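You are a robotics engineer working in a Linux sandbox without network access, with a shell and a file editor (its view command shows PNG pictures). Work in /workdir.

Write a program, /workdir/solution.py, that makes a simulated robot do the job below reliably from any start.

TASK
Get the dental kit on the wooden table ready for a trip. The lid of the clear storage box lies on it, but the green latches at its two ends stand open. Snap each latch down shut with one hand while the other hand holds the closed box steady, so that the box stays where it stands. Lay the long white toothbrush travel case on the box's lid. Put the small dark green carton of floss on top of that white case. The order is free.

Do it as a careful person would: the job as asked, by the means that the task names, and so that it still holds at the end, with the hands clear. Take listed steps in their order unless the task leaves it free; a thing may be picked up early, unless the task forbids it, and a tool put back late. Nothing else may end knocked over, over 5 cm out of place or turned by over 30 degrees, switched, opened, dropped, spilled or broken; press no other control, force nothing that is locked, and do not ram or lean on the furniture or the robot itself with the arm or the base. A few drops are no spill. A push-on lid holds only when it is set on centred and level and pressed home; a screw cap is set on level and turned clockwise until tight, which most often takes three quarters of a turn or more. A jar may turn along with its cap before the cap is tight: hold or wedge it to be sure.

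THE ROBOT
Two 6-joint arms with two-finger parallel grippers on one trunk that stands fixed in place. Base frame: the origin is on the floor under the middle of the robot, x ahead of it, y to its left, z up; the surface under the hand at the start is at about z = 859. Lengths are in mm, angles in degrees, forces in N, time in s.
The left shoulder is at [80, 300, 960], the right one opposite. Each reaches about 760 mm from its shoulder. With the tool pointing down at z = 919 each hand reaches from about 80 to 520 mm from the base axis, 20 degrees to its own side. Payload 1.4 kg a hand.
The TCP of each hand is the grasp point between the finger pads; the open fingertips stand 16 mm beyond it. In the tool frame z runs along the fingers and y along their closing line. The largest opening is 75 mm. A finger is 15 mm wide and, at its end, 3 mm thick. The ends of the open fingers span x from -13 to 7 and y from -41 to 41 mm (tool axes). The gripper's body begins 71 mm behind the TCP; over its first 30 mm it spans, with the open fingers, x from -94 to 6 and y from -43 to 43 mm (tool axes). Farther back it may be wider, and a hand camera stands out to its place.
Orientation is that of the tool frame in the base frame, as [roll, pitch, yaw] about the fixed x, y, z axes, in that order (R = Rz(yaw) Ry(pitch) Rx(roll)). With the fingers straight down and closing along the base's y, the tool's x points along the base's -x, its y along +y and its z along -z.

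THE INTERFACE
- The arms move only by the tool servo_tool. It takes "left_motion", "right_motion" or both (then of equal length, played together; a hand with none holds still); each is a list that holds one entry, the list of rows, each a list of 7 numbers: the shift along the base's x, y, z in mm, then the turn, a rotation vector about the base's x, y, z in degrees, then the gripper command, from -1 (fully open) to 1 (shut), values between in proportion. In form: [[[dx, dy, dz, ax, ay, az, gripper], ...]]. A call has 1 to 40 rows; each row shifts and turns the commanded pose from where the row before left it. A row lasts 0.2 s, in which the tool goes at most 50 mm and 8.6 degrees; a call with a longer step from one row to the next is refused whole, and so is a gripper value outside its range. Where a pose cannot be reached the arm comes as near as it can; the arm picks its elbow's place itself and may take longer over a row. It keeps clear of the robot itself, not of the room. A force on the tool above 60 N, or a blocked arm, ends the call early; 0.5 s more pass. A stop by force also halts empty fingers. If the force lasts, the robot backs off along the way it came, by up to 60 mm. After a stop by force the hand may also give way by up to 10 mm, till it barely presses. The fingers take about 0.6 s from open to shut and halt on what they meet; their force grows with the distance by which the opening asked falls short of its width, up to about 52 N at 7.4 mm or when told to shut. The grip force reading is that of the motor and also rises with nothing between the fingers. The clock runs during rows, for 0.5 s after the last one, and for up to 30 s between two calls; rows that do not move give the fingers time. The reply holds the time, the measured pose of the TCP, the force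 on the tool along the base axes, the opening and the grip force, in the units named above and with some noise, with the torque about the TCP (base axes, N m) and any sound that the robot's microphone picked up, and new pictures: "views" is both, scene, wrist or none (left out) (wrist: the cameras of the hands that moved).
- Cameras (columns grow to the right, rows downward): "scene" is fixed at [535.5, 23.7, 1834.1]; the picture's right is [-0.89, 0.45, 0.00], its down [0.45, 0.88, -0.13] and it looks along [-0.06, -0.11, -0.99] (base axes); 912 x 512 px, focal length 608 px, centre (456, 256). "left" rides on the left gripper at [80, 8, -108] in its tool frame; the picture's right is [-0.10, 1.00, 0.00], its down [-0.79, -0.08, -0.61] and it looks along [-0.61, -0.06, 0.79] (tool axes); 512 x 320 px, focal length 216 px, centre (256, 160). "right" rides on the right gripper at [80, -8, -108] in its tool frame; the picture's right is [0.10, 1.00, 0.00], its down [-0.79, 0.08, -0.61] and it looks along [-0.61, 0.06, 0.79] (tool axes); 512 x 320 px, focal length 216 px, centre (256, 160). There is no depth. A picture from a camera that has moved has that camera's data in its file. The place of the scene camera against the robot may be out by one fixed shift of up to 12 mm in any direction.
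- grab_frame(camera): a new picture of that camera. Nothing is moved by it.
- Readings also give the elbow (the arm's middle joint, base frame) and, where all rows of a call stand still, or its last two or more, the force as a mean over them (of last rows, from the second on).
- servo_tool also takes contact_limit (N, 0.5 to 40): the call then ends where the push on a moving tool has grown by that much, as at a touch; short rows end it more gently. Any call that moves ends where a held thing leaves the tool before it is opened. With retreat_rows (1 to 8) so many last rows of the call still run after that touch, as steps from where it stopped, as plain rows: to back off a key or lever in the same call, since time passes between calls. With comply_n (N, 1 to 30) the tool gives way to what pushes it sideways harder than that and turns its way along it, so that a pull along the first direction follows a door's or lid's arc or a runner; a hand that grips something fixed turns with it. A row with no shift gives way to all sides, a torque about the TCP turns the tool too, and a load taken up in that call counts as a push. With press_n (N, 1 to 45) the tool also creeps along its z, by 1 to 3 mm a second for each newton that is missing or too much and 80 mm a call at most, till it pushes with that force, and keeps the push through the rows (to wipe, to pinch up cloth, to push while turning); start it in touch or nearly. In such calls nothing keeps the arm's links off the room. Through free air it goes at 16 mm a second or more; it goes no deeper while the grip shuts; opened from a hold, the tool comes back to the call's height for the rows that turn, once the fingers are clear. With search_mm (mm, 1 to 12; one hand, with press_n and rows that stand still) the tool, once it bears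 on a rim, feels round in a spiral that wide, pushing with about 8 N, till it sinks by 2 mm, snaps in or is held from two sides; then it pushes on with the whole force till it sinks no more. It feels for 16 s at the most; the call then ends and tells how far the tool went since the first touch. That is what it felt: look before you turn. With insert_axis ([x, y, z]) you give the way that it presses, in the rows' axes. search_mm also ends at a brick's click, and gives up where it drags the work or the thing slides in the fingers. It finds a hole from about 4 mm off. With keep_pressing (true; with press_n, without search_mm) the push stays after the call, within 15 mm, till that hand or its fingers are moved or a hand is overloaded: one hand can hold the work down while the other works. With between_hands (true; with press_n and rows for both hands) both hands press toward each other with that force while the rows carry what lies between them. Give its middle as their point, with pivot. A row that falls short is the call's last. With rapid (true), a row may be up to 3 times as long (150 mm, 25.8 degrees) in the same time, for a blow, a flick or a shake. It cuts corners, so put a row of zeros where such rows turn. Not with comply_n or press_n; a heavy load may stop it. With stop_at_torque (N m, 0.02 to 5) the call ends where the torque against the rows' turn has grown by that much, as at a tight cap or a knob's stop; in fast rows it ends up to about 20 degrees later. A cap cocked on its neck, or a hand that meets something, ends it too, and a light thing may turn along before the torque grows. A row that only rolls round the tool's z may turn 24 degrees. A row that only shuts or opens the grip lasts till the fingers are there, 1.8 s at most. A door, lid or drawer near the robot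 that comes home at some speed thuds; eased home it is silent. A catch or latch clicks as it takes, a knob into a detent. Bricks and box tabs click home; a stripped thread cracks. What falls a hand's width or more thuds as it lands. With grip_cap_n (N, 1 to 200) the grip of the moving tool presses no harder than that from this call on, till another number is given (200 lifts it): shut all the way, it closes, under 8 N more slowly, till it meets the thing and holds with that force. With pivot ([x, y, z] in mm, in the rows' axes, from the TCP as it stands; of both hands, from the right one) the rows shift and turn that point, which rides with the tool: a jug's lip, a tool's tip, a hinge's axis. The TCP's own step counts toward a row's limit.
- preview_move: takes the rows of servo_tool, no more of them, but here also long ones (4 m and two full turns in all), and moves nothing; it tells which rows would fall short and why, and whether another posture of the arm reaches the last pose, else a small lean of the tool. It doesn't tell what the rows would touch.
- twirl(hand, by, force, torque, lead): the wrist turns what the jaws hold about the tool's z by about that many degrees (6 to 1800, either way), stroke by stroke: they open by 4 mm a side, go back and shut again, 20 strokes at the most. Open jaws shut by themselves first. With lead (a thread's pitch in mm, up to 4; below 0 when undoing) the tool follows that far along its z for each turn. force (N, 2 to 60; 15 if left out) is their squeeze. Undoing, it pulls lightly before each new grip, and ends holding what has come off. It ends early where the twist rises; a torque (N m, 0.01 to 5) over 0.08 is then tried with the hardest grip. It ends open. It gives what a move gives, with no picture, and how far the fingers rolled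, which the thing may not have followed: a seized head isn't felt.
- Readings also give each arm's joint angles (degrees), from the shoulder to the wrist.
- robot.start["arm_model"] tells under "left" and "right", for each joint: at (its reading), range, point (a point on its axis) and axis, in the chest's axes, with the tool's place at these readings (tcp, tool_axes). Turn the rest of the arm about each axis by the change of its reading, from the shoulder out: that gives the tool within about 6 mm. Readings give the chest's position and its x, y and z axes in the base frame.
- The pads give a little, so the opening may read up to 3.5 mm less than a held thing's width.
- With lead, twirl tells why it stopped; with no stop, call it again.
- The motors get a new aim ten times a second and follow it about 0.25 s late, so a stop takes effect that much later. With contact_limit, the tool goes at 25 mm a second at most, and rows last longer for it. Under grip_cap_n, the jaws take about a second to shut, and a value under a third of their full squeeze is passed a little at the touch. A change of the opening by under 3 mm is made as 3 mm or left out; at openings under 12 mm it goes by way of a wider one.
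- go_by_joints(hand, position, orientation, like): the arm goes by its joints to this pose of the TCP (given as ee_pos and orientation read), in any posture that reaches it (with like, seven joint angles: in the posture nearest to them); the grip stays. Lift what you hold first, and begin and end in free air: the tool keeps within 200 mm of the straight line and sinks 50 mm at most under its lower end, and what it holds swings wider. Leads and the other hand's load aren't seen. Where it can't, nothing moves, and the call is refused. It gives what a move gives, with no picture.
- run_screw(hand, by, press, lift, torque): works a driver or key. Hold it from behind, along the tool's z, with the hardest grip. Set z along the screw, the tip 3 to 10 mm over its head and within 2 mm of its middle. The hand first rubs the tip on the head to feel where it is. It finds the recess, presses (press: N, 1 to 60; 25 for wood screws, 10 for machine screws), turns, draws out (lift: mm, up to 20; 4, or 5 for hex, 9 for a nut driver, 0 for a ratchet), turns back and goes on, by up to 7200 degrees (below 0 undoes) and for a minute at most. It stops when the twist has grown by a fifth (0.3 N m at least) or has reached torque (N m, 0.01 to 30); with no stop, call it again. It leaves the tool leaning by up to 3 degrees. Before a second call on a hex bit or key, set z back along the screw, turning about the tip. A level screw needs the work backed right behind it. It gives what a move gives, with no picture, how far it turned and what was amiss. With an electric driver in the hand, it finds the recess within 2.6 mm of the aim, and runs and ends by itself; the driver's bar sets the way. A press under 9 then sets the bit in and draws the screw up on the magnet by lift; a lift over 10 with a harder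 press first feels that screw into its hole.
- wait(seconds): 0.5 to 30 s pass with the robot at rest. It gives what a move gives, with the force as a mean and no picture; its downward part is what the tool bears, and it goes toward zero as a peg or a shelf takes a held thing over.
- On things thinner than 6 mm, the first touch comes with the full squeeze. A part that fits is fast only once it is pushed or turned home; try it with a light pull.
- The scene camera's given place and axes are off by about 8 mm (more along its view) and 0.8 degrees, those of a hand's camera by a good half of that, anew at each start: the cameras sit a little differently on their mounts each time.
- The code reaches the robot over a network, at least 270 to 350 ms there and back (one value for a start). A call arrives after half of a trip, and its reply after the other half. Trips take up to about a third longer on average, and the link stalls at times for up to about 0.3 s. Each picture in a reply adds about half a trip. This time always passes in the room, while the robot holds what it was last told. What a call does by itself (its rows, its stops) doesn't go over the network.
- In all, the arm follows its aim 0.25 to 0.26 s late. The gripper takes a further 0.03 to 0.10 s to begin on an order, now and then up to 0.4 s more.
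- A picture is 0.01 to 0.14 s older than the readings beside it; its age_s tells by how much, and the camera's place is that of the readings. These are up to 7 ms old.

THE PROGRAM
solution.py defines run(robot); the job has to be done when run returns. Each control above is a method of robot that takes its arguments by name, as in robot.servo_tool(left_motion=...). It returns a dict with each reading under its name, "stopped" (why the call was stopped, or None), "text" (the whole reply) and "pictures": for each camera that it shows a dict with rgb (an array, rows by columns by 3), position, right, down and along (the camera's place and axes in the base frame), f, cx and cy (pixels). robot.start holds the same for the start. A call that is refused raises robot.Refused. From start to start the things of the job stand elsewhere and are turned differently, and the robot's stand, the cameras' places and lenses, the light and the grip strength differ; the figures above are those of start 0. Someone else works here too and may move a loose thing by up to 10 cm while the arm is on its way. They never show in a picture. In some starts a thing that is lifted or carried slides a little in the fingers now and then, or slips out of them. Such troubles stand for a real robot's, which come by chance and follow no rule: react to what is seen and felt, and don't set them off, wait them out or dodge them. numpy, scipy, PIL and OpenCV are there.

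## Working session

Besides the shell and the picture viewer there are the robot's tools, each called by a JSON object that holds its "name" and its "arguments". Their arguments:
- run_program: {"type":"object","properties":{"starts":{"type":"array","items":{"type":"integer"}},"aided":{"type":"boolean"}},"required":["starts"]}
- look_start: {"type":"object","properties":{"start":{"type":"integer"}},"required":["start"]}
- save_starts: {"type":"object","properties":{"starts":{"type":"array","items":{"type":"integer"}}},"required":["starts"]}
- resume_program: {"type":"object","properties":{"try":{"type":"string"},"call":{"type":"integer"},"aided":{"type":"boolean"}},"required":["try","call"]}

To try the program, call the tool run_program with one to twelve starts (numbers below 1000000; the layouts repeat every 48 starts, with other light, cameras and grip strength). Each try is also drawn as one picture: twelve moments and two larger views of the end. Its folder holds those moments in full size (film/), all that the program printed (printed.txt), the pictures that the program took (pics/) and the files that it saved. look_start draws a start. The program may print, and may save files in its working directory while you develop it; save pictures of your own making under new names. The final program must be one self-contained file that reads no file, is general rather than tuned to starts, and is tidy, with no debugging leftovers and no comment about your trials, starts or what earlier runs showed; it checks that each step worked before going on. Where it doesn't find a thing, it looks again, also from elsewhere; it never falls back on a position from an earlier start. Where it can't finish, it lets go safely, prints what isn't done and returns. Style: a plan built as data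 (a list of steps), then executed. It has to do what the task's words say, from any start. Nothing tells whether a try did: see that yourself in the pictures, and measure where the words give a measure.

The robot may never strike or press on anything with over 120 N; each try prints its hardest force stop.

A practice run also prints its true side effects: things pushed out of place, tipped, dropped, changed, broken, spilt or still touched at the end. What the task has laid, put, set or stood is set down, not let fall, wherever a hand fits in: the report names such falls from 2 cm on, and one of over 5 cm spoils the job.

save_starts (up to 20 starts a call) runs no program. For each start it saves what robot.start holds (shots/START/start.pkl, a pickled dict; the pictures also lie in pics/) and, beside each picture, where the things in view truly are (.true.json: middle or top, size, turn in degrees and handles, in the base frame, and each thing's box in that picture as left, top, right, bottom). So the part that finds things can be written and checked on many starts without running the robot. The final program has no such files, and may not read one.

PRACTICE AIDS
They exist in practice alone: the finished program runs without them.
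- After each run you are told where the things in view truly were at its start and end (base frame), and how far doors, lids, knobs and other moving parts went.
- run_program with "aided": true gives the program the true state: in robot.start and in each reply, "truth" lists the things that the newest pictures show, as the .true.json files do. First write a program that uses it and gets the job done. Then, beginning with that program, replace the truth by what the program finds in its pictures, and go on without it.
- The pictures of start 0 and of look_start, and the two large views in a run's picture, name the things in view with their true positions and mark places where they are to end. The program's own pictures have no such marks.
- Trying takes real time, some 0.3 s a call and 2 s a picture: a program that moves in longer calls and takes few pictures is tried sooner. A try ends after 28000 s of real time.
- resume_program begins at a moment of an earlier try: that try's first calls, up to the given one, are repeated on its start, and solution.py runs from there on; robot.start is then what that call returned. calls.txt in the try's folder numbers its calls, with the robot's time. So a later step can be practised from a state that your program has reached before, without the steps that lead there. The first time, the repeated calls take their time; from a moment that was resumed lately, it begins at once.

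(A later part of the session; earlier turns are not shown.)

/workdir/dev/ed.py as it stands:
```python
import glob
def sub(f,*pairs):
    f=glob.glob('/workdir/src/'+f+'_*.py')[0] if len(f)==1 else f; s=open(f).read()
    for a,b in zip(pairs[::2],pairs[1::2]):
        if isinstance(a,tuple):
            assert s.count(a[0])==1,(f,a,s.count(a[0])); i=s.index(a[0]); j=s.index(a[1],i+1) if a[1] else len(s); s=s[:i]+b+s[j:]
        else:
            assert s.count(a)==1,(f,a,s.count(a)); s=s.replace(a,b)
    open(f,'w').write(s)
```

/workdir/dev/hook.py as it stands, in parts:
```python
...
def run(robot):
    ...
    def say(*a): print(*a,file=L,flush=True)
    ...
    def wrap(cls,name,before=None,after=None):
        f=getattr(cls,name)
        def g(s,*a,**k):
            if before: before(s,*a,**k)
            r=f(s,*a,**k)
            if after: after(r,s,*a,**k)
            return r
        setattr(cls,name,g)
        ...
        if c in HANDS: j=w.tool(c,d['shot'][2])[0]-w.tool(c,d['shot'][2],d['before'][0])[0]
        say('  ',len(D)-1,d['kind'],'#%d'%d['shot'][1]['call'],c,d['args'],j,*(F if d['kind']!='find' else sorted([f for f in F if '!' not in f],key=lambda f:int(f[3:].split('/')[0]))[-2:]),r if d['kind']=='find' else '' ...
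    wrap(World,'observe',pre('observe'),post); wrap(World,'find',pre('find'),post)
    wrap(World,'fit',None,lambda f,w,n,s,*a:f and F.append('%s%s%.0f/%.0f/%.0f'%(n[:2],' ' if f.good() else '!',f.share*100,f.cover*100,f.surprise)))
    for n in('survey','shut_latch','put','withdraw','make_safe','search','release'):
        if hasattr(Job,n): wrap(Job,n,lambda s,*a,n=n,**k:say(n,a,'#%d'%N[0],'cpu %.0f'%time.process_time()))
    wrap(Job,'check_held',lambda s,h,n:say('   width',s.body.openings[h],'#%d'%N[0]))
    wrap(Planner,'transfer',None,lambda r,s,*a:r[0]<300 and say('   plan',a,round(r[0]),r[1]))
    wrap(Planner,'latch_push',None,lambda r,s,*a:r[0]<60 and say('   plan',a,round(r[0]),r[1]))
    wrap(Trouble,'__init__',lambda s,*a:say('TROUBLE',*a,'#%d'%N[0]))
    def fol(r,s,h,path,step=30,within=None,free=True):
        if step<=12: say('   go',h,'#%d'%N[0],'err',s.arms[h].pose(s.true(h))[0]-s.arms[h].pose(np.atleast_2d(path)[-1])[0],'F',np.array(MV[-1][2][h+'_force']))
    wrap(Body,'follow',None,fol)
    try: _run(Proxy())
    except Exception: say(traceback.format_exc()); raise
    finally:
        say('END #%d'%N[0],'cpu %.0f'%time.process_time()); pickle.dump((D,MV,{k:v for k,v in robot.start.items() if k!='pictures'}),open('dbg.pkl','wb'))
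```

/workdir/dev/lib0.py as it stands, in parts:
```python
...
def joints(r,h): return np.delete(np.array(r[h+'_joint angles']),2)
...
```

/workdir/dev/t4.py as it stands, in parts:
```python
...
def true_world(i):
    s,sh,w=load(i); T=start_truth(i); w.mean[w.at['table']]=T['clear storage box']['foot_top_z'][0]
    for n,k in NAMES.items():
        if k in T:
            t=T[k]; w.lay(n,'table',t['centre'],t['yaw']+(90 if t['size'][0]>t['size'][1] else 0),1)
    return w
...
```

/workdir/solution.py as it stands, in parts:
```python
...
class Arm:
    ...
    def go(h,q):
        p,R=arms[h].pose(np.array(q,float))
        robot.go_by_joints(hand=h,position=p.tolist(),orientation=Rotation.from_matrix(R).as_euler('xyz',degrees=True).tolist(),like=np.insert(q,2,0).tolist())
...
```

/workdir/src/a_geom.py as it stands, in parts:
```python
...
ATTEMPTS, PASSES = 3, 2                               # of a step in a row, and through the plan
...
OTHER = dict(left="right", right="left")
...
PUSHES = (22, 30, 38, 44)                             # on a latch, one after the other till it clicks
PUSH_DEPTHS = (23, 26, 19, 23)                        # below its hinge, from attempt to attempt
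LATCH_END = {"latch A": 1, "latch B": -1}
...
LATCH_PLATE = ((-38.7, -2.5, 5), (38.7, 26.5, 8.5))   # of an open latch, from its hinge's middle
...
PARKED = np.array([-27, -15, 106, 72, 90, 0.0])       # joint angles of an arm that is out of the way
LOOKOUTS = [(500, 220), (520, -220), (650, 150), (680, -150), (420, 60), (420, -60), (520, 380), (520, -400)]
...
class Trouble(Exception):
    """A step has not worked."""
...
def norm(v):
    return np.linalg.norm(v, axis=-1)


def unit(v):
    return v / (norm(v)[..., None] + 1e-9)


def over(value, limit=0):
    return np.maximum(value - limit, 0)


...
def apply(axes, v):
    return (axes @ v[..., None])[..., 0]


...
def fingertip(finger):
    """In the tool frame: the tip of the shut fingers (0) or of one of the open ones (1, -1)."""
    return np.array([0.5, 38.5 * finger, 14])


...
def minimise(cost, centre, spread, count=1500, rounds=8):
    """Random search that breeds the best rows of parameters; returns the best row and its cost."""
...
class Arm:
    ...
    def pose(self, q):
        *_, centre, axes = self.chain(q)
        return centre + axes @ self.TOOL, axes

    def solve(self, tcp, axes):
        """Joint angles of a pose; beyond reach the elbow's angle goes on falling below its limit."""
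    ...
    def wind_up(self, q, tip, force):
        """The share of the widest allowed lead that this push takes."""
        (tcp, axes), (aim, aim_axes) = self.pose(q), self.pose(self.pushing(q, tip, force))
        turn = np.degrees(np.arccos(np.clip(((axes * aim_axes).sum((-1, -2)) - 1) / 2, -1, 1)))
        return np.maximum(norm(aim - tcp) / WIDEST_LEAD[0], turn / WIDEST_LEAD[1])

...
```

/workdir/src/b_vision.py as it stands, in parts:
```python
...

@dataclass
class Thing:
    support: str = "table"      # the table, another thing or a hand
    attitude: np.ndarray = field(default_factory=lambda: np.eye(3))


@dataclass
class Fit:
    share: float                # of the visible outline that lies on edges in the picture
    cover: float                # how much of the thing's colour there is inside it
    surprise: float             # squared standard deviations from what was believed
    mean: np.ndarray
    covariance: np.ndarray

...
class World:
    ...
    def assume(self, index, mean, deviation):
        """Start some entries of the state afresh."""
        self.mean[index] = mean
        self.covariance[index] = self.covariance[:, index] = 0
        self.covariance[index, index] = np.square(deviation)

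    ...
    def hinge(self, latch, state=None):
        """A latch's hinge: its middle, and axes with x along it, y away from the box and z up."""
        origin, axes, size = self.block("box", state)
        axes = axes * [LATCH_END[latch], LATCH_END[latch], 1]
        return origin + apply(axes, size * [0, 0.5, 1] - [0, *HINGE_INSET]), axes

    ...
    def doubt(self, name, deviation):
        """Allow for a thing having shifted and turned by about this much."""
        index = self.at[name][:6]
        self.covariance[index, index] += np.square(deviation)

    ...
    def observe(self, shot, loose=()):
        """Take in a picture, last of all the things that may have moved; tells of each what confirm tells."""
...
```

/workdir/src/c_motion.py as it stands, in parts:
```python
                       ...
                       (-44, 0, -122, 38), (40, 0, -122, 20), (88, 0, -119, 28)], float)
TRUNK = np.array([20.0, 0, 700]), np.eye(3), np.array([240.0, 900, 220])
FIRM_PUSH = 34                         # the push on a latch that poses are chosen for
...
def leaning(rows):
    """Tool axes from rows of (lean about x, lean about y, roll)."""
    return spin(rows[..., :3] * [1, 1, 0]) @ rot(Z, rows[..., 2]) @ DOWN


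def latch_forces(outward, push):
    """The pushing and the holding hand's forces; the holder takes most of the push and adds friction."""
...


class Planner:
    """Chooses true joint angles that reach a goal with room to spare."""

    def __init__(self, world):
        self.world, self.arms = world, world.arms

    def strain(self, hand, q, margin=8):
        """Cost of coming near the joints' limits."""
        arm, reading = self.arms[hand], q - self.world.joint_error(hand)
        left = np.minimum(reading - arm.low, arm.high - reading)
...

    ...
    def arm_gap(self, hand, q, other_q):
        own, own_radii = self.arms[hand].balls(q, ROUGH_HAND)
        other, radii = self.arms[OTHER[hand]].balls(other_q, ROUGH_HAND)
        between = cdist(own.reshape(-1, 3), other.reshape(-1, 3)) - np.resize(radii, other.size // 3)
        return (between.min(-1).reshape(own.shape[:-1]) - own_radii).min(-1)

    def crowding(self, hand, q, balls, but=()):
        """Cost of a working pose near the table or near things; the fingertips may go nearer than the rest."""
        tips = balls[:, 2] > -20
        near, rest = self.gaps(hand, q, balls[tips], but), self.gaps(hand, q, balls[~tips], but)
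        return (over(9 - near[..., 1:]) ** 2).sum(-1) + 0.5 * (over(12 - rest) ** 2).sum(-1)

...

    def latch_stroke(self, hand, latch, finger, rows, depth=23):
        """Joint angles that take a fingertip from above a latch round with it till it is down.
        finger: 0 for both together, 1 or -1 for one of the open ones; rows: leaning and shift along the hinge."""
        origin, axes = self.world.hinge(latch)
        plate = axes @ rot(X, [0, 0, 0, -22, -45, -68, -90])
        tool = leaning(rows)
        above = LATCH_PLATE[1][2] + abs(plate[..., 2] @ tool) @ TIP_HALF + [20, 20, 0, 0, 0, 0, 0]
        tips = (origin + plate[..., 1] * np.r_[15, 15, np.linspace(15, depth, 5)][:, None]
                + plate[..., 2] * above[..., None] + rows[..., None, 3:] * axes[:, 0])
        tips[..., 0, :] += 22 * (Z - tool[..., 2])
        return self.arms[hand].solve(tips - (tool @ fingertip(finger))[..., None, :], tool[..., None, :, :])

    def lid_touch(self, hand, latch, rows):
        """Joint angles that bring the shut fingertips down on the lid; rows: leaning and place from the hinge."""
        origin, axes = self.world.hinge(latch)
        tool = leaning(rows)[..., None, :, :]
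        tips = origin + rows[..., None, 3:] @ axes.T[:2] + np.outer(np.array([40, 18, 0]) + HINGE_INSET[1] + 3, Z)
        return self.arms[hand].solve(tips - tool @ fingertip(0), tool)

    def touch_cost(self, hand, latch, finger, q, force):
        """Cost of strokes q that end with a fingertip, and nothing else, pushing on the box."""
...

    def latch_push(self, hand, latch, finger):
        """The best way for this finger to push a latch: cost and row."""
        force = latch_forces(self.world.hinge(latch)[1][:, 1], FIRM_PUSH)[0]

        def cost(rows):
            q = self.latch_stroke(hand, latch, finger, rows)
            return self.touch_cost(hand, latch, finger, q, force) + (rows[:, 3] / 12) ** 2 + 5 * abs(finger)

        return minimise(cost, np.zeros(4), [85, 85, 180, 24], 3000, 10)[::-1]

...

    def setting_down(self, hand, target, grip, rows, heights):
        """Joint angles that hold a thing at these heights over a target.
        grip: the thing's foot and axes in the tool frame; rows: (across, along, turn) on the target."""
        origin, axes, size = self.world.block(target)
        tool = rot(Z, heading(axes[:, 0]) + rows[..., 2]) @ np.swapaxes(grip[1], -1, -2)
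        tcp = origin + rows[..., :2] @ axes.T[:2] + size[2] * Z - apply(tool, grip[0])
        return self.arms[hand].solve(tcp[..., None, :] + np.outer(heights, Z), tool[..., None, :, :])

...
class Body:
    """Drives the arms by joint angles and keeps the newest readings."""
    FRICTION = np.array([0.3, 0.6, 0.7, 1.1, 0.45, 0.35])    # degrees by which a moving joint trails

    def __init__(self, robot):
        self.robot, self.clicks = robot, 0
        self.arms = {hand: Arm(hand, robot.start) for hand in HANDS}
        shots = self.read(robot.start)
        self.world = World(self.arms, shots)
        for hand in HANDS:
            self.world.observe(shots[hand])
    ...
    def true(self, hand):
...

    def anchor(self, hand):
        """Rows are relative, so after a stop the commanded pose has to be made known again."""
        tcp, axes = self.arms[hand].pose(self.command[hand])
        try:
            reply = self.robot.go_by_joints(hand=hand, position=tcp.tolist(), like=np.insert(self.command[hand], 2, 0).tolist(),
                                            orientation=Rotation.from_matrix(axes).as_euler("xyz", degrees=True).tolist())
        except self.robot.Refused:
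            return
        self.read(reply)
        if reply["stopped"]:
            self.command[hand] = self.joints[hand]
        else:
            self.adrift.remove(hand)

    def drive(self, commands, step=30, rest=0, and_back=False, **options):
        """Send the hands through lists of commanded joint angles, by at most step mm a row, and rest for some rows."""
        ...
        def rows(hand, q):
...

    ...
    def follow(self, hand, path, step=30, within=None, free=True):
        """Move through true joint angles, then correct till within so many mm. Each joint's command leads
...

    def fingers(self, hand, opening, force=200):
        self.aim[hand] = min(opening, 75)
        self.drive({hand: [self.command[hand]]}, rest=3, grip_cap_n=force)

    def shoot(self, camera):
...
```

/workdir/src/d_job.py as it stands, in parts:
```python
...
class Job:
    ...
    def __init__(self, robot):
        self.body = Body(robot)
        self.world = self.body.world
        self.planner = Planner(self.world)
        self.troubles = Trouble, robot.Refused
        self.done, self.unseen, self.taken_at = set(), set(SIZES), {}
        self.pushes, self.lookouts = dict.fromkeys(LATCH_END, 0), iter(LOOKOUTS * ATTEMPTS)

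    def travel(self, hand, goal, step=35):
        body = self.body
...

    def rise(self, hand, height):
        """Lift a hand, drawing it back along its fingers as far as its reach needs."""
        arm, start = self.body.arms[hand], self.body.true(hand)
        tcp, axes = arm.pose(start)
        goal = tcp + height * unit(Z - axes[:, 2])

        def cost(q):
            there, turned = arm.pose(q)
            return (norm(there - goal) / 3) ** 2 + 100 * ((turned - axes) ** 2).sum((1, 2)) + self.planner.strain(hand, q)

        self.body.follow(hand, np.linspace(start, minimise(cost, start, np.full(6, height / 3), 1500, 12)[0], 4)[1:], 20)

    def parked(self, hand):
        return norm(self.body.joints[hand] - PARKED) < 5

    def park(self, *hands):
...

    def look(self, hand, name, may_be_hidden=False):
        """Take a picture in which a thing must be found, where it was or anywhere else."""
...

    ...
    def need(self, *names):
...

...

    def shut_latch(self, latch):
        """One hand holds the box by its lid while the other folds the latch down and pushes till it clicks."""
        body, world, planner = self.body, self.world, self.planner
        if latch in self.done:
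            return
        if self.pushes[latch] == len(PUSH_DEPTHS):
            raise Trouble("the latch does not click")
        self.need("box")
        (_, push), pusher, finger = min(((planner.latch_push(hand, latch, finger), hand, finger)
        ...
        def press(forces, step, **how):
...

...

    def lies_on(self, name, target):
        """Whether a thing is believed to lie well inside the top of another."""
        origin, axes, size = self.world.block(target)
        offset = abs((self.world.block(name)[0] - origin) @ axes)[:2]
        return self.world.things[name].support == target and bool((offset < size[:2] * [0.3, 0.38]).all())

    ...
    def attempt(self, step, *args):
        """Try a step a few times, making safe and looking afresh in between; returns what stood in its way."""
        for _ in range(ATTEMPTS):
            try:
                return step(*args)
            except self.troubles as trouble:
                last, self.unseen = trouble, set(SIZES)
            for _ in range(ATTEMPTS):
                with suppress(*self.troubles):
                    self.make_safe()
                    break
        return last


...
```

```bash
cd /workdir/dev && cat t7.py t4.py; grep -n -A32 "shut_latch" ../runs/014_start26/log.txt | cut -c1-200 | head -60
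```

```text
from tk import *
D,MV,st=dbg(sys.argv[1]); 
S={}
for h in HANDS:
    arm=Arm(h,st); S[h]=[arm,*arm.pose(np.delete(np.array(st[h+'_joint angles']),2))]
for n,kw,r in MV:
    out=[]
    for h in HANDS:
        arm,p,R=S[h]; rows=np.array(kw.get(h+'_motion',[[]])[0])
        for row in rows: p=p+row[:3]; R=spin(row[3:6])@R
        q=np.delete(np.array(r[h+'_joint angles']),2); m,M=arm.pose(q)
        if len(rows) or len(sys.argv)>4: out.append('%s %d pos %s off %s %.0fdeg dq %s F %s'%(h[0],len(rows),m.round(),(p-m).round(),np.degrees(norm(Rotation.from_matrix(R@M.T).as_rotvec())),(arm.solve(p,R)-q).round(),np.round(r[h+'_force'])))
        if r['stopped']: p,R=m,M
        S[h][1:]=p,R
    if int(sys.argv[2])<=n<=int(sys.argv[3]): print(' '.join((('#%d t%.1f '%(n,r['t']))+' | '.join(out)).replace('. ',' ').replace('.]',']').split()),r['stopped'] or '',[l for l in r['text'].split('\n') if 'reach' in l or 'heard' in l] or '')
from tk import *
def true_world(i):
    s,sh,w=load(i); T=start_truth(i); w.mean[w.at['table']]=T['clear storage box']['foot_top_z'][0]
    for n,k in NAMES.items():
        if k in T:
            t=T[k]; w.lay(n,'table',t['centre'],t['yaw']+(90 if t['size'][0]>t['size'][1] else 0),1)
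    return w
if __name__=='__main__':
  for i in map(int,sys.argv[2:]) if len(sys.argv)>2 else range(36):
    w=true_world(i); P=Planner(w); o=[]; t=time.time()
    if 'l' in sys.argv[1]:
      for l in LATCH_END:
        (c,pu),h,f=min(((P.latch_push(h,l,f),h,f) for h in HANDS for f in(0,1,-1)),key=lambda x:x[0][0]); hg=w.hinge(l); q=P.latch_stroke(h,l,f,pu)
        if c>4:o.append('%s %s f%d c%.0f s%.0f z%s x%s q%s'%(hg[0][:2].astype(int),h[0],f,c,pu[3],(np.degrees(np.arcsin(leaning(pu)[:,2]@hg[1]))).astype(int),(np.degrees(np.arcsin(leaning(pu)[:,0]@hg[1]))).astype(int),q[-1].astype(int)))
        if c>4:o.append(P.gaps(h,q[-1],np.vstack(hand_balls(75*abs(f)))).astype(int)); o.append(q[:,2].astype(int))
    if 't' in sys.argv[1]:
      for n,tg,h in(('case','box','right'),('floss','case','left')):
        (c,r),q=min(((P.transfer(h,n,tg,q),q) for q in((1,3) if n=='case' else range(4))),key=lambda x:x[0][0])
        o.append('%s c%.0f q%d %s'%(n,c,q,r.round().astype(int)))
        b=w.block(tg); w.lay(n,tg,b[0]+b[1][:,:2]@r[4:6],heading(b[1][:,0])+r[6],1)
    print(i,*o,'%.0fs'%(time.time()-t),flush=True)
16:shut_latch ('latch A',) #15 cpu 5
17-   13 observe #19 left [['box']] [ 0.9  0.4 -2.7] fi 92/79/0 bo 88/84/16 bo 89/85/1 
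18-   14 observe #21 right [] [ 2.7 -0.2 -5.4] bo 73/95/7 lo 97/87/3 fl 96/81/0 
19-   go right #22 err [ 0.4 -0.9 -0.4] F [4.7 3.7 2.3]
20-   go left #25 err [-0.2 -0.4  0.4] F [-0.8  1.6  0.1]
21-   15 observe #26 left [['box']] [0.9 0.4 1.1] fi 95/78/0 bo 59/87/3 bo!57/92/0 
22-   go left #27 err [-1.2 -2.6 -4.9] F [ 8.  -1.1 -1.7]
23-TROUBLE the latch has not clicked #33
24-make_safe () #33 cpu 10
25-   #35 None ['heard: click']
26:shut_latch ('latch A',) #38 cpu 10
27-search ('box',) #38 cpu 10
28-   16 observe #39 scene [{'box', 'floss', 'lozenges', 'tester', 'case'}]  bo!89/93/45 bo 97/93/5 lo 64/86/1 lo 82/85/0 fl 100/90/0 fl 100/91/0 ca 91/91/0 ca 98/92/0 te 96/72/0 te 95/72/0 
29-   plan ('left', 'latch A', 1) 32 [-69.1 -26.4  -7.4 -22.5]
30-   17 observe #43 left [['box']] [ 1.   2.2 -0.8] fi 96/87/0 bo 91/96/11 bo 93/96/3 te!33/71/4 
31-   18 observe #45 right [] [-0.2  1.5  0.2] bo 98/95/3 fl 95/80/0 
32-   go right #46 err [-0.1 -1.7 -2.6] F [4.7 4.6 1.1]
33-   go left #49 err [1.3 2.5 6.7] F [ 0.1 -0.2  0.9]
34-   19 observe #50 left [['box']] [-0.3 -0.6 -1.2] fi 96/88/0 bo 82/94/1 bo 84/93/0 
35-   go left #51 err [-2.3 -4.6 -2.2] F [ 7.3 -1.9 -0.3]
36-   #52 None ['heard: click']
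37:shut_latch ('latch B',) #54 cpu 15
38-   plan ('left', 'latch B', 0) 0 [  -3.    -9.7 -158.    -0.1]
39-   plan ('left', 'latch B', 1) 5 [   0.6  -10.1 -137.6   -0. ]
40-   plan ('left', 'latch B', -1) 6 [  -3.6  -14.3 -161.6    0. ]
41-   plan ('right', 'latch B', 0) 1 [ -4.1 -20.5 147.3   0.1]
42-   plan ('right', 'latch B', 1) 7 [  6.4 -31.2 121.9   0.3]
43-   plan ('right', 'latch B', -1) 6 [ -1.  -19.1 122.8   0.4]
44-   #58 None ['heard: click']
45-   20 observe #59 left [['box']] [3.  3.8 1.1] bo!5/0/1 bo!4/1/0 ca 91/80/2 
46-   21 find #59 left ['box'] [0. 0. 0.] False
47-TROUBLE the box is not seen where it was #59
48-make_safe () #59 cpu 21
49:shut_latch ('latch B',) #62 cpu 21
50-search ('box',) #62 cpu 21
51-   22 observe #63 scene [{'box', 'floss', 'lozenges', 'tester', 'case'}]  bo!4/0/1 bo!6/0/0 lo!32/80/0 lo 68/84/0 fl 100/90/0 fl 100/90/0 ca 98/92/0 ca 98/92/0 te 96/73/0 te 96/73/0 
52-   23 find #63 scene ['box']  False
53-   24 observe #65 left [{'box'}] [ 0.8 -2.5  1.5] bo!20/0/2 bo!36/0/2 fl!55/49/1 te 59/70/0 
54-   25 find #65 left ['box'] [0. 0. 0.] False
55-   26 observe #68 right [{'box'}] [ 0.9 -1.1  2.5] bo!0/0/0 bo!0/0/0 ca 93/94/1 
56-   27 find #68 right ['box'] [0. 0. 0.] False
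57-   28 observe #71 left [{'box'}] [ 1.   2.1 -0.4] bo!14/0/1 bo!23/0/1 lo!46/28/0 fl 82/67/1 
58-   29 find #71 left ['box'] [-0.   0.1  0. ] bo 69/56/2 bo 71/56/2 True
59-   plan ('left', 'latch B', 0) 2 [  -3.8  -31.8 -125.7   -0.3]
60-   plan ('left', 'latch B', 1) 7 [   0.1  -25.5 -121.5   -0.5]
61-   plan ('left', 'latch B', -1) 7 [-12.6 -26.5  75.5  -0.4]
62-   plan ('right', 'latch B', 0) 14 [ 20.3 -65.8 -83.7 -15.1]
63-   plan ('right', 'latch B', 1) 21 [ 49.2 -64.  111.6 -18.1]
64-   plan ('right', 'latch B', -1) 22 [ 18.5 -71.  -87.6 -22.2]
65-   #74 None ['heard: click']
66-   30 observe #75 left [['box']] [-2.3 -4.8 -2.7] bo!4/20/3 bo!44/67/5 lo!30/14/2 fl!0/1/0 te 64/72/3 
67-   31 find #75 left ['box'] [0. 0. 0.] False
68-TROUBLE the box is not seen where it was #75
69-make_safe () #75 cpu 31
70-   #78 None ['heard: click, click']
71:shut_latch ('latch B',) #78 cpu 31
72-search ('box',) #78 cpu 31
73-   32 observe #80 scene [{'box', 'floss', 'lozenges', 'tester', 'case'}]  bo!9/0/1 bo!9/0/0 lo 68/83/0 lo 70/84/0 fl 100/90/0 fl 100/90/0 ca 98/93/0 ca 98/93/0 te 96/72/0 te 95/73/0 
74-   33 find #80 scene ['box']  False
75-   34 observe #83 right [{'box'}] [-0.   1.   0.2] te 81/70/0 
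```

```bash
cd /workdir/dev && cat mock.py
```

```text
"""mock.py START[:events] ...   events: m(ove) s(lip out) b(locked) n(o click at first) d(eaf) t(ipped)"""
import sys,os,inspect,copy,pickle,time
os.environ['OMP_NUM_THREADS']=os.environ['OPENBLAS_NUM_THREADS']='1'
from t4 import *
COL=dict(case=(.9,.89,.85),floss=(.08,.5,.2),lozenges=(.75,.1,.06),tester=(.8,.6,.08))
class Mock:
    class Refused(Exception): pass
    def __init__(s,i,ev):
        st,sh,_=load(i); s.w=true_world(i); s.ev=list(ev); s.rng=np.random.default_rng(i); s.t=0; s.hits=set(); s.pressed=set()
        s.q=dict(sh['left'].joints); s.cmd={h:s.w.arms[h].pose(s.q[h]) for h in HANDS}; s.open=dict.fromkeys(HANDS,75.); s.pics=st['pictures']; s.sh=sh
        s.start={**st,**s.reply(list(sh))}
    def reply(s,cams=(),text='',stopped=None):
        r=dict(text=text,stopped=stopped,t=s.t,pictures={c:s.render(c) for c in cams})
        for h in HANDS: r.update({h+'_joint angles':np.insert(s.q[h],2,0).round(1).tolist(),h+'_gripper_width':s.open[h],h+'_force':[0,0,0]})
        return r
    def render(s,c):
        w=s.w; sh=copy.copy(s.sh[c]); sh.joints,sh.openings=dict(s.q),dict(s.open); im=np.zeros(sh.tones.shape,np.float32)+WOOD.astype(np.float32)
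        eye=w.camera(sh)[0]; parts=[]
        for p in [*w.things,*LATCH_END]:
            pts=w.points(p,sh); sup=w.things[p].support if p in w.things else 'box'
            parts.append((dict(table=0,box=1e3,case=2e3).get(sup,3e3)+500*(p=='case' and sup=='box')-norm(pts.mean(0)-eye),pts,COL.get(p,(.5,.43,.28) if p=='box' else (.45,.55,.15))))
        for _,pts,col in sorted(parts,key=lambda x:x[0]):
            px,d=w.project(pts,sh)
            if d.min()>5: fill_hull(im,px,col)
        if c in HANDS:
            for f in('finger A','finger B'): fill_hull(im,w.project(w.points(f,sh),sh)[0],(.1,.1,.1))
        else: im[cv2.dilate(w.clear_of_robot(sh),np.ones((9,9)))==0]=.15
        return dict(s.pics[c],rgb=np.clip(im*255+s.rng.normal(size=im.shape)*2,0,255).astype(np.uint8))
    def settle(s,n,o,yaw):
        s.w.things.pop(n); s.w.lay(n,str(s.w.beneath(n,o)),o,yaw,1)
    def free_spot(s,n,o,r):
        for k in range(999):
            p=o+np.r_[s.rng.uniform(-r-k*.3,r+k*.3,2),0]; y=s.rng.uniform(0,180); sz=s.w.get(n)[6:]
            pts=placed(np.vstack([BRICK*sz*[1,f,1] for f in(.2,.6,1)]),np.r_[p[:2],s.w.top('table')],rot(Z,y))
            if all(block_distance(pts,b).min()>6 for b in s.w.obstacles((n,)).values()): return p,y
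    def event(s,e,p):
        if e in s.ev and s.rng.random()<p: s.ev.remove(e); return True
    def go_by_joints(s,hand,position,orientation,like):
        s.cmd[hand]=np.array(position),Rotation.from_euler('xyz',orientation,degrees=True).as_matrix(); s.q[hand]=s.w.arms[hand].solve(*s.cmd[hand]); return s.reply()
    def servo_tool(s,views=None,grip_cap_n=None,**kw):
        w=s.w; fr={f.function:f.frame for f in inspect.stack(0)}; text=''; hands=[h for h in HANDS if h+'_motion' in kw]; assert len(hands)==len(kw); P=Planner(w)
        for h in hands:
            rows=np.array(kw[h+'_motion'][0]); arm=w.arms[h]; s.t+=(len(rows)*.2+.9)/len(hands)
            assert 1<=len(rows)<=40 and norm(rows[:,:3]).max()<=50 and norm(rows[:,3:6]).max()<=8.6 and abs(rows[:,6]).max()<=1,rows
            held=next((n for n,t in w.things.items() if t.support==h),None)
            for row in rows:
                s.cmd[h]=s.cmd[h][0]+row[:3],spin(row[3:6])@s.cmd[h][1]
                if 'press' in fr: s.pressed.add(h)
                elif norm(arm.pose(s.q[h])[0]-s.cmd[h][0])<12 or not row[:6].any(): s.pressed.discard(h)
                if h not in s.pressed:
                    s.q[h]=arm.solve(*s.cmd[h])
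                    if not('follow' in fr and not fr['follow'].f_locals['free']):
                        g=P.gaps(h,s.q[h],P.load(h,s.open[h])); s.hits|={(h[0],n,[k for k in('rise','travel','follow','drive') if k in fr][0]) for n,x in zip(['table','trunk',*w.obstacles()],g) if x<-12 and n not in LATCH_END}
                if held and norm(row[:3])>9 and s.event('s',.15):
                    o,A,_=w.block(held,None,s.q); s.settle(held,*((o,heading(A[:,0])+20) if w.beneath(held,o)!='table' else s.free_spot(held,o,15))); s.open[h]=0
                    if s.event('t',1): w.mean[w.at[held][[6,8]]]=w.mean[w.at[held][[8,6]]]
                    print('  slip',held,w.things[held].support); held=None
                if norm(row[:3])>9 and s.event('b',.01): s.cmd[h]=arm.pose(s.q[h]+1); print('  block',[k for k in fr if k in('put','shut_latch','survey','press')],held); return s.reply(stopped='blocked')
            aim=(1-rows[-1,6])*37.5
            if held and aim>s.open[h]:
                o,A,_=w.block(held,None,s.q); s.settle(held,o,heading(A[:,0])); held=None
            if not held:
                s.open[h]=aim
                for n in GRIP_FORCE:
                    o,A,sz=w.block(n); p,R=arm.pose(s.q[h])
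                    if aim<1 and block_distance(p,(o,A,sz))<8 and grip_cap_n: w.hold(n,h,s.q); s.open[h]=sz[abs(A.T@R[:,1]).argmax()]
                    elif w.things[n].support=='table' and 60<norm(p-o)<130 and s.event('m',.3): s.settle(n,*s.free_spot(n,o,70)); print('  move',n,w.block(n)[0]-o)
        if 'press' in fr and fr['drive'].f_locals['and_back']:
            assert len(fr['drive'].f_locals['marks'])<=41; s.np=getattr(s,'np',0)+1
            p=w.tool(fr['shut_latch'].f_locals['pusher'],s.q)[0]; l=min(LATCH_END,key=lambda l:norm(w.hinge(l)[0]-p)); w.mean[w.at[l]]=10
            if 'd' not in s.ev and s.np>(5 if 'n' in s.ev else 1): text='heard: click'; w.mean[w.at[l]]=0
        return s.reply({None:[],'scene':['scene'],'wrist':hands}[views],text)
for a in sys.argv[1:]:
    i,_,ev=a.partition(':'); os.makedirs('/tmp/mock/'+a,exist_ok=True); os.chdir('/tmp/mock/'+a); print('==',a); t=time.time()
    G={'__name__':'__main__'}; exec(compile(open('/workdir/solution.py').read(),'/workdir/solution.py','exec'),G); m=Mock(int(i),ev); G['run'](m); w=m.w
    print(' ',[float(w.get(l)[0]) for l in LATCH_END],*[(w.things[n].support,((w.block(n)[0]-w.block(b)[0])@w.block(b)[1])[:2].round()) for n,b in(('case','box'),('floss','case'))],m.hits or '','t%.0f cpu%.0f'%(m.t,time.time()-t),*[l[7:].strip()[:60] for l in open('log.txt') if l.startswith('TROUBLE')][:6],sep=' | ',flush=True)
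```

```bash
cd /workdir/dev && python3 - <<'E'
from ed import sub
sub('a','PUSH_DEPTHS = (23, 26, 19, 23) ','PUSH_DEPTHS = (20, 23, 16, 21) ')
sub('c',
'TRUNK = np','ELBOW_ROOM = np.r_[np.zeros(len(ROUGH_HAND) + 4), 10, 20, 30, 30, 20]   # which the robot keeps free of the other arm\nTRUNK = np',
'''class Planner:
''','''@dataclass
class Latching:
    """How the hands share the work on a latch."""
    latch: str
    pusher: str
    holder: str
    finger: int                 # 0 for both together, 1 or -1 for one of the open ones
    push: np.ndarray            # the pusher's leaning and its shift along the hinge
    hold: np.ndarray            # the holder's leaning and its place from the hinge


class Planner:
''',
'''        self.world, self.arms = world, world.arms
''','''        self.world, self.arms = world, world.arms
        self.wariness = 0       # further room between the arms
''',
('        between = cdist','    def crowding'),'''        between = cdist(own.reshape(-1, 3), other.reshape(-1, 3)) - np.resize(radii + ELBOW_ROOM, other.size // 3)
        return (between.min(-1).reshape(own.shape[:-1]) - own_radii - ELBOW_ROOM).min(-1) - self.wariness

''',
('    def latch_stroke','    def lid_touch'),'''    def latch_stroke(self, hand, latch, finger, rows, depth=20, overshoot=0):
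        """Joint angles that take a fingertip down on an open latch, past it as it folds, and in against it.
        rows: leaning and shift along the hinge."""
        origin, axes = self.world.hinge(latch)
        tool = leaning(rows)[..., None, :, :]
        way = np.array([(0, 17, 30), (0, 17, 30), (0, 17, 10), (0, 19, -depth), (0, LATCH_PLATE[1][2] - overshoot, -depth)])
        tips = origin + (way + rows[..., None, 3:] * X) @ axes.T
        tips[..., :1, :] += 22 * (Z - tool[..., 2])
        corner = fingertip(finger) - TIP_HALF * np.tanh(4 * axes[:, 1] @ tool)
        return self.arms[hand].solve(tips - apply(tool, corner), tool)

''',
('    def latch_push','    def setting_down'),'''    def latch_push(self, hand, latch, finger, other_q):
        """The best way for this finger to push a latch, leaving room for the other arm: cost and row."""
        force = latch_forces(self.world.hinge(latch)[1][:, 1], FIRM_PUSH)[0]

        def cost(rows):
            q = self.latch_stroke(hand, latch, finger, rows)
            return (self.touch_cost(hand, latch, finger, q, force) + (rows[:, 3] / 12) ** 2 + 5 * abs(finger)
                    + 0.15 * over(50 - self.arm_gap(hand, q[:, ::4], other_q)).max(-1))

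        return minimise(cost, np.zeros(4), [85, 85, 180, 24], 3000, 10)[::-1]

    def box_hold(self, hand, latch, line, other_q, other_aim):
        """The best way to hold the box against a push at this place along the hinge: cost and row.
        The other arm goes through other_q and is commanded as far as other_aim."""
        force = latch_forces(self.world.hinge(latch)[1][:, 1], FIRM_PUSH)[1]

        def cost(rows):
            q = self.lid_touch(hand, latch, rows)
            aim = self.arms[hand].pushing(q[:, -1], fingertip(0), force)
            return (self.touch_cost(hand, latch, 0, q, force) + 0.02 * over(20 - self.arm_gap(hand, aim, other_aim)) ** 2
                    + 0.3 * over(30 - self.arm_gap(hand, q[:, ::2], other_q)).max(-1) ** 2
                    + ((rows[:, 3] - line) / 12) ** 2 + ((rows[:, 4] + 165) / 30) ** 2)

        return minimise(cost, [0, 0, 0, 0, -155], [65, 65, 180, 50, 65], 3000)[::-1]

    def latching(self, latch):
        """The best way to share a latch between the hands."""
        force, ways = latch_forces(self.world.hinge(latch)[1][:, 1], FIRM_PUSH)[0], []
        for pusher, holder in OTHER.items():
            unhindered = self.lid_touch(holder, latch, self.box_hold(holder, latch, 0, PARKED, PARKED)[1])[-1]
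            (cost, push), finger = min(((self.latch_push(pusher, latch, finger, unhindered), finger)
                                        for finger in (0, 1, -1)), key=lambda way: way[0][0])
            stroke = self.latch_stroke(pusher, latch, finger, push)
            aim = self.arms[pusher].pushing(stroke[-1], fingertip(finger), force)
            hold_cost, hold = self.box_hold(holder, latch, push[3], stroke[::2], aim)
            ways.append((cost + 0.5 * hold_cost, Latching(latch, pusher, holder, finger, push, hold)))
        return min(ways, key=lambda way: way[0])[1]

''',
'[0.3, 0.6, 0.7, 1.1, 0.45, 0.35]','[0.2, 0.7, 0.5, 0.45, 0.35, 0.3]',
'''    def fingers(self''','''    def press(self, pushes, step, **options):
        """Let fingertips push on what they touch. pushes: by hand, the joint angles at the touch, the tip and the force."""
        commands = {}
        for hand, (q, tip, force) in pushes.items():
            arm = self.arms[hand]
            commands[hand] = [arm.pushing(q, tip, force / max(1, arm.wind_up(q, tip, force), norm(force) / max(PUSHES)))]
        self.drive(commands, step, **options)

    def fingers(self''',
'''    def anchor(self''','''    def place(self, hand):
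        return self.arms[hand].pose(self.true(hand))[0]

    def anchor(self''')
sub('d',
('    def rise(','    def parked'),'''    def shift(self, hand, goal, within=None):
        """Move a hand a short way to a place, turning it only as far as its reach needs."""
        arm, start = self.body.arms[hand], self.body.true(hand)
        tcp, axes = arm.pose(start)

        def cost(q):
            there, turned = arm.pose(q)
            return (norm(there - goal) / 2) ** 2 + 100 * ((turned - axes) ** 2).sum((1, 2)) + self.planner.strain(hand, q)

        end = minimise(cost, start, np.full(6, 2 + norm(goal - tcp) / 3), 1500, 12)[0]
        self.body.follow(hand, np.linspace(start, end, 4)[1:], 18, within)

    def rise(self, hand, height):
        """Lift a hand while drawing it back along its fingers."""
        tcp, axes = self.world.tool(hand, self.body.joints)
        self.shift(hand, tcp + height * unit(Z - axes[:, 2]))

''',
('    def shut_latch','    def lies_on'),'''    def stroke(self, way, *end):
        return self.planner.latch_stroke(way.pusher, way.latch, way.finger, way.push, *end)

    def hold_box(self, way):
        """Bring the pusher over the latch and set the holder down on the lid; returns the holder's joint angles."""
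        body, world, planner = self.body, self.world, self.planner
        if planner.arm_gap(way.pusher, self.stroke(way), body.true(way.holder)).min() < 50:
            self.park(way.holder)
        body.fingers(way.pusher, 75 * abs(way.finger))
        body.fingers(way.holder, 0)
        self.travel(way.pusher, self.stroke(way)[0])
        self.look(way.pusher, "box")
        self.travel(way.holder, planner.lid_touch(way.holder, way.latch, way.hold)[0])
        seen = world.observe(body.shoot(way.holder))["box"]
        body.follow(way.pusher, self.stroke(way)[1], 12)
        if not (world.observe(body.shoot(way.pusher))["box"] or seen):
            raise Trouble("the box is not seen where it was")
        body.follow(way.holder, planner.lid_touch(way.holder, way.latch, way.hold)[1:], 10, free=False)
        for share in (0.5, 1):
            touch = body.joints[way.holder]
            body.press({way.holder: (touch, fingertip(0), share * latch_forces(X, 0)[1])}, 10)
        return touch

    def fold_latch(self, way, depth):
        """Fold the latch down and lay the fingertip against it, anew if that is not at this depth below the hinge."""
        body, aim = self.body, depth
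        height = body.arms[way.pusher].pose(self.stroke(way, depth)[-1])[0][2]
        body.follow(way.pusher, self.stroke(way)[1], 12, within=3)
        body.follow(way.pusher, self.stroke(way, depth)[2:-1], 6, free=False)
        for _ in range(4):
            beside, against = self.stroke(way, aim, 3)[-2:]
            body.follow(way.pusher, beside, 5, within=2.5)
            body.follow(way.pusher, against, 4, free=False)
            too_high = body.place(way.pusher)[2] - height
            if abs(too_high) < 2:
                return
            aim += 0.8 * np.clip(too_high, -5, 5)

    def leave_latch(self, way):
        """Take the pusher out and up, farther out if the latch catches it; then let the box go."""
        body, outward = self.body, self.world.hinge(way.latch)[1][:, 1]
        touch = body.arms[way.pusher].pose(self.stroke(way)[-1])[0]
        for room in (12 if way.latch in self.done else 22, 30, 42):
            self.shift(way.pusher, touch + room * outward, within=4)
            self.shift(way.pusher, touch + room * outward + 60 * Z)
            if body.place(way.pusher)[2] > touch[2] + 42:
                break
        body.follow(way.holder, self.planner.lid_touch(way.holder, way.latch, way.hold)[::-1], 15)
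        self.world.doubt("box", (2, 2, 0, 0, 0, 1))

    def shut_latch(self, latch):
        """One hand holds the box by its lid while the other folds the latch down and pushes till it clicks."""
        body, world = self.body, self.world
        if latch in self.done:
            return
        if not self.depths[latch]:
            raise Trouble("the latch does not click")
        self.need("box")
        way = self.planner.latching(latch)
        holding, clicks = self.hold_box(way), body.clicks
        try:
            self.fold_latch(way, self.depths[latch].pop(0))
            pushing = body.joints[way.pusher]
            for strength in PUSHES:
                push, hold = latch_forces(world.hinge(latch)[1][:, 1], strength)
                body.press({way.pusher: (pushing, fingertip(way.finger), push), way.holder: (holding, fingertip(0), hold)},
                           17, rest=4, and_back=True)
                if body.clicks > clicks:
                    return
            raise Trouble("the latch has not clicked")
        finally:
            if body.clicks > clicks:
                self.done.add(latch)
            world.assume(world.at[latch], *((0, 2) if latch in self.done else (30, 30)))
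            self.leave_latch(way)

''',
'''        self.pushes, self.lookouts = dict.fromkeys(LATCH_END, 0), iter(LOOKOUTS * ATTEMPTS)
''','''        self.depths = {latch: list(PUSH_DEPTHS) for latch in LATCH_END}
        self.lookouts = iter(LOOKOUTS * ATTEMPTS)
''',
'''        for _ in range(ATTEMPTS):
            try:
                return step''','''        for count in range(ATTEMPTS):
            self.planner.wariness = 15 * count
            try:
                return step''')
sub('/workdir/dev/mock.py',"f_locals['pusher']","f_locals['way'].pusher")
sub('/workdir/dev/hook.py',"wrap(Planner,'latch_push',None,lambda r,s,*a:r[0]<60 and say('   plan',a,round(r[0]),r[1]))","wrap(Planner,'latching',None,lambda r,s,*a:say('   plan',*vars(r).values()))",
"if step<=12:","if step<=18:")
E
cat > t9.py <<'E'
from t4 import *
for i in map(int,sys.argv[1:]):
    w=true_world(i); P=Planner(w); o=[]; t=time.time()
    for l in LATCH_END:
        y=P.latching(l); h,g,f,pu,ho=y.pusher,y.holder,y.finger,y.push,y.hold; hg=w.hinge(l); q=P.latch_stroke(h,l,f,pu)
        qh=P.lid_touch(g,l,ho); Fs=np.arange(0,61); FF=latch_forces(hg[1][:,1],34)
        c=P.touch_cost(h,l,f,q[None],FF[0])[0]; c2=P.touch_cost(g,l,0,qh[None],FF[1])[0]; qh=qh[-1]
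        def top(h,q,tip,k):
            a=w.arms[h]; return '%d/%d'%(max([F for F in Fs if a.wind_up(q,tip,latch_forces(hg[1][:,1],F)[k])<=1]),max([0]+[F for F in Fs if P.strain(h,a.pushing(q,tip,latch_forces(hg[1][:,1],F)[k])+[0,0,3.5,0,0,0],0)<1e-6]))
        o.append('x%d %s f%d lean%.0f c%.0f+%.0f push%s hold%s at%s gap%.0f'%(hg[0][0],h[0],f,norm(pu[:2]),c,c2,top(h,q[-1],fingertip(f),0),top(g,qh,fingertip(0),1),ho[3:].astype(int),P.arm_gap(g,qh,q).min()))
    print(i,*o,'%.0fs'%(time.time()-t),sep=' | ',flush=True)
E
export OMP_NUM_THREADS=1 OPENBLAS_NUM_THREADS=1; (timeout 560 python3 t9.py $(seq 0 17) > /tmp/a.txt 2>&1 &  timeout 560 python3 t9.py $(seq 18 35) > /tmp/b.txt 2>&1; wait); cat /tmp/a.txt /tmp/b.txt | tr -s ' '
```

```text
0 | x560 r f0 lean20 c1+1 push50/60 hold60/60 at[ 0 -171] gap97 | x499 l f0 lean16 c1+1 push47/60 hold60/59 at[ -1 -182] gap79 | 15s
1 | x614 r f0 lean32 c3+3 push45/60 hold49/60 at[ 7 -178] gap121 | x591 l f0 lean20 c1+9 push48/60 hold36/60 at[ -18 -206] gap102 | 14s
2 | x537 r f0 lean21 c1+1 push49/60 hold57/60 at[ 1 -181] gap75 | x560 l f0 lean20 c1+2 push50/60 hold53/60 at[ -4 -179] gap85 | 14s
3 | x482 r f0 lean22 c1+7 push46/60 hold40/46 at[ 8 -139] gap84 | x649 l f0 lean54 c6+1 push46/60 hold60/60 at[ -6 -180] gap120 | 15s
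4 | x514 r f0 lean18 c1+2 push48/60 hold52/50 at[ 5 -183] gap87 | x589 l f0 lean24 c2+2 push47/60 hold57/60 at[ -3 -172] gap109 | 15s
5 | x520 r f0 lean17 c1+1 push51/60 hold60/60 at[ 0 -172] gap109 | x467 l f0 lean16 c1+1 push49/60 hold60/60 at[ -1 -173] gap76 | 14s
6 | x488 r f0 lean15 c1+20 push46/60 hold29/59 at[ 26 -143] gap79 | x655 l f0 lean56 c10+3 push38/60 hold60/60 at[ -9 -175] gap86 | 15s
7 | x498 r f0 lean18 c1+1 push51/60 hold60/60 at[ 1 -176] gap84 | x533 l f0 lean23 c1+1 push51/60 hold60/60 at[ -1 -170] gap75 | 15s
8 | x606 r f0 lean38 c3+1 push49/49 hold60/60 at[ 1 -174] gap137 | x441 l f0 lean23 c1+3 push45/60 hold46/35 at[ -4 -147] gap71 | 14s
9 | x623 r f0 lean60 c8+1 push46/55 hold60/60 at[ 9 -174] gap106 | x408 l f0 lean27 c2+8 push45/60 hold39/46 at[ -7 -124] gap89 | 15s
10 | x436 r f0 lean15 c1+0 push48/60 hold60/60 at[ 1 -175] gap79 | x515 l f0 lean17 c1+1 push51/60 hold60/60 at[ 0 -170] gap108 | 14s
11 | x648 r f-1 lean80 c65+1 push33/23 hold54/60 at[ 21 -171] gap65 | x397 l f0 lean18 c1+10 push46/60 hold39/40 at[ -9 -137] gap56 | 15s
12 | x421 r f0 lean17 c1+0 push53/60 hold60/60 at[ 1 -172] gap60 | x426 l f0 lean14 c0+1 push55/60 hold60/60 at[ 0 -169] gap97 | 14s
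13 | x375 r f0 lean17 c1+12 push46/60 hold38/53 at[ 23 -144] gap68 | x626 l f1 lean76 c26+2 push31/34 hold60/60 at[ -20 -163] gap58 | 15s
14 | x498 r f0 lean18 c1+8 push46/60 hold39/47 at[ 12 -146] gap66 | x645 l f0 lean42 c5+2 push44/60 hold60/60 at[ -8 -177] gap118 | 14s
15 | x442 r f0 lean22 c1+10 push45/50 hold40/44 at[ 18 -165] gap66 | x669 l f1 lean73 c23+2 push32/34 hold57/60 at[ -19 -192] gap91 | 14s
16 | x509 r f0 lean15 c1+5 push47/60 hold42/48 at[ 11 -172] gap63 | x612 l f0 lean32 c3+2 push45/60 hold60/60 at[ -4 -174] gap130 | 15s
17 | x461 r f0 lean16 c1+1 push53/60 hold60/60 at[ 0 -171] gap63 | x492 l f0 lean20 c1+1 push53/60 hold60/60 at[ -2 -172] gap89 | 15s
18 | x481 r f0 lean18 c1+1 push54/60 hold60/60 at[ 0 -175] gap92 | x468 l f0 lean17 c1+1 push54/60 hold60/60 at[ 0 -171] gap67 | 15s
19 | x587 r f0 lean29 c2+2 push49/60 hold55/60 at[ 3 -174] gap122 | x560 l f0 lean16 c1+5 push48/60 hold42/60 at[ -11 -196] gap79 | 15s
20 | x402 r f0 lean17 c1+10 push46/60 hold39/40 at[ 6 -128] gap50 | x655 l f1 lean77 c62+1 push31/28 hold53/60 at[ -22 -169] gap79 | 14s
21 | x640 r f0 lean67 c11+1 push41/46 hold60/60 at[ 20 -175] gap98 | x411 l f0 lean26 c2+12 push45/60 hold36/52 at[ -25 -173] gap96 | 14s
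22 | x391 r f0 lean24 c1+2 push45/60 hold48/36 at[ 1 -153] gap61 | x562 l f0 lean32 c2+1 push48/44 hold60/60 at[ 0 -175] gap66 | 15s
23 | x492 r f0 lean17 c1+1 push47/60 hold60/60 at[ 1 -177] gap63 | x527 l f0 lean17 c1+1 push51/60 hold59/60 at[ -1 -175] gap77 | 14s
24 | x510 r f0 lean17 c1+1 push53/60 hold53/60 at[ 2 -178] gap64 | x519 l f0 lean21 c1+1 push50/60 hold60/60 at[ -2 -172] gap64 | 15s
25 | x604 r f0 lean24 c2+4 push46/60 hold44/60 at[ 10 -197] gap95 | x587 l f0 lean22 c1+3 push47/60 hold47/60 at[ -11 -189] gap89 | 15s
26 | x419 r f0 lean16 c1+11 push46/60 hold38/46 at[ 16 -131] gap50 | x672 l f1 lean85 c95+1 push33/20 hold56/60 at[ -22 -170] gap77 | 14s
27 | x439 r f0 lean15 c0+1 push52/60 hold52/60 at[ 4 -173] gap69 | x538 l f0 lean28 c2+2 push47/60 hold60/60 at[ -2 -173] gap140 | 15s
28 | x457 r f0 lean19 c1+6 push46/60 hold41/47 at[ 7 -147] gap74 | x618 l f0 lean40 c4+2 push46/60 hold60/60 at[ -3 -174] gap118 | 14s
29 | x445 r f0 lean16 c1+1 push47/60 hold54/41 at[ 1 -176] gap98 | x552 l f0 lean22 c1+2 push49/60 hold60/60 at[ -1 -172] gap120 | 15s
30 | x589 r f0 lean49 c6+1 push46/60 hold60/60 at[ 2 -174] gap87 | x390 l f0 lean22 c1+7 push46/60 hold40/46 at[ -7 -135] gap75 | 15s
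31 | x559 r f0 lean27 c2+1 push47/60 hold60/60 at[ 1 -173] gap61 | x432 l f0 lean14 c0+3 push48/60 hold46/41 at[ -6 -170] gap58 | 15s
32 | x517 r f0 lean19 c1+2 push47/60 hold54/49 at[ 3 -182] gap86 | x588 l f0 lean24 c1+2 push48/60 hold56/60 at[ -2 -183] gap113 | 15s
33 | x422 r f0 lean28 c2+9 push45/60 hold43/54 at[ 27 -211] gap102 | x631 l f0 lean61 c8+1 push44/54 hold60/60 at[ -3 -171] gap98 | 15s
34 | x562 r f0 lean24 c1+2 push48/60 hold55/60 at[ 2 -173] gap76 | x545 l f0 lean19 c1+2 push50/60 hold51/60 at[ -6 -188] gap73 | 14s
35 | x609 r f0 lean77 c26+0 push42/31 hold60/60 at[ 21 -180] gap121 | x356 l f0 lean18 c1+13 push46/60 hold37/56 at[ -24 -151] gap75 | 15s
```

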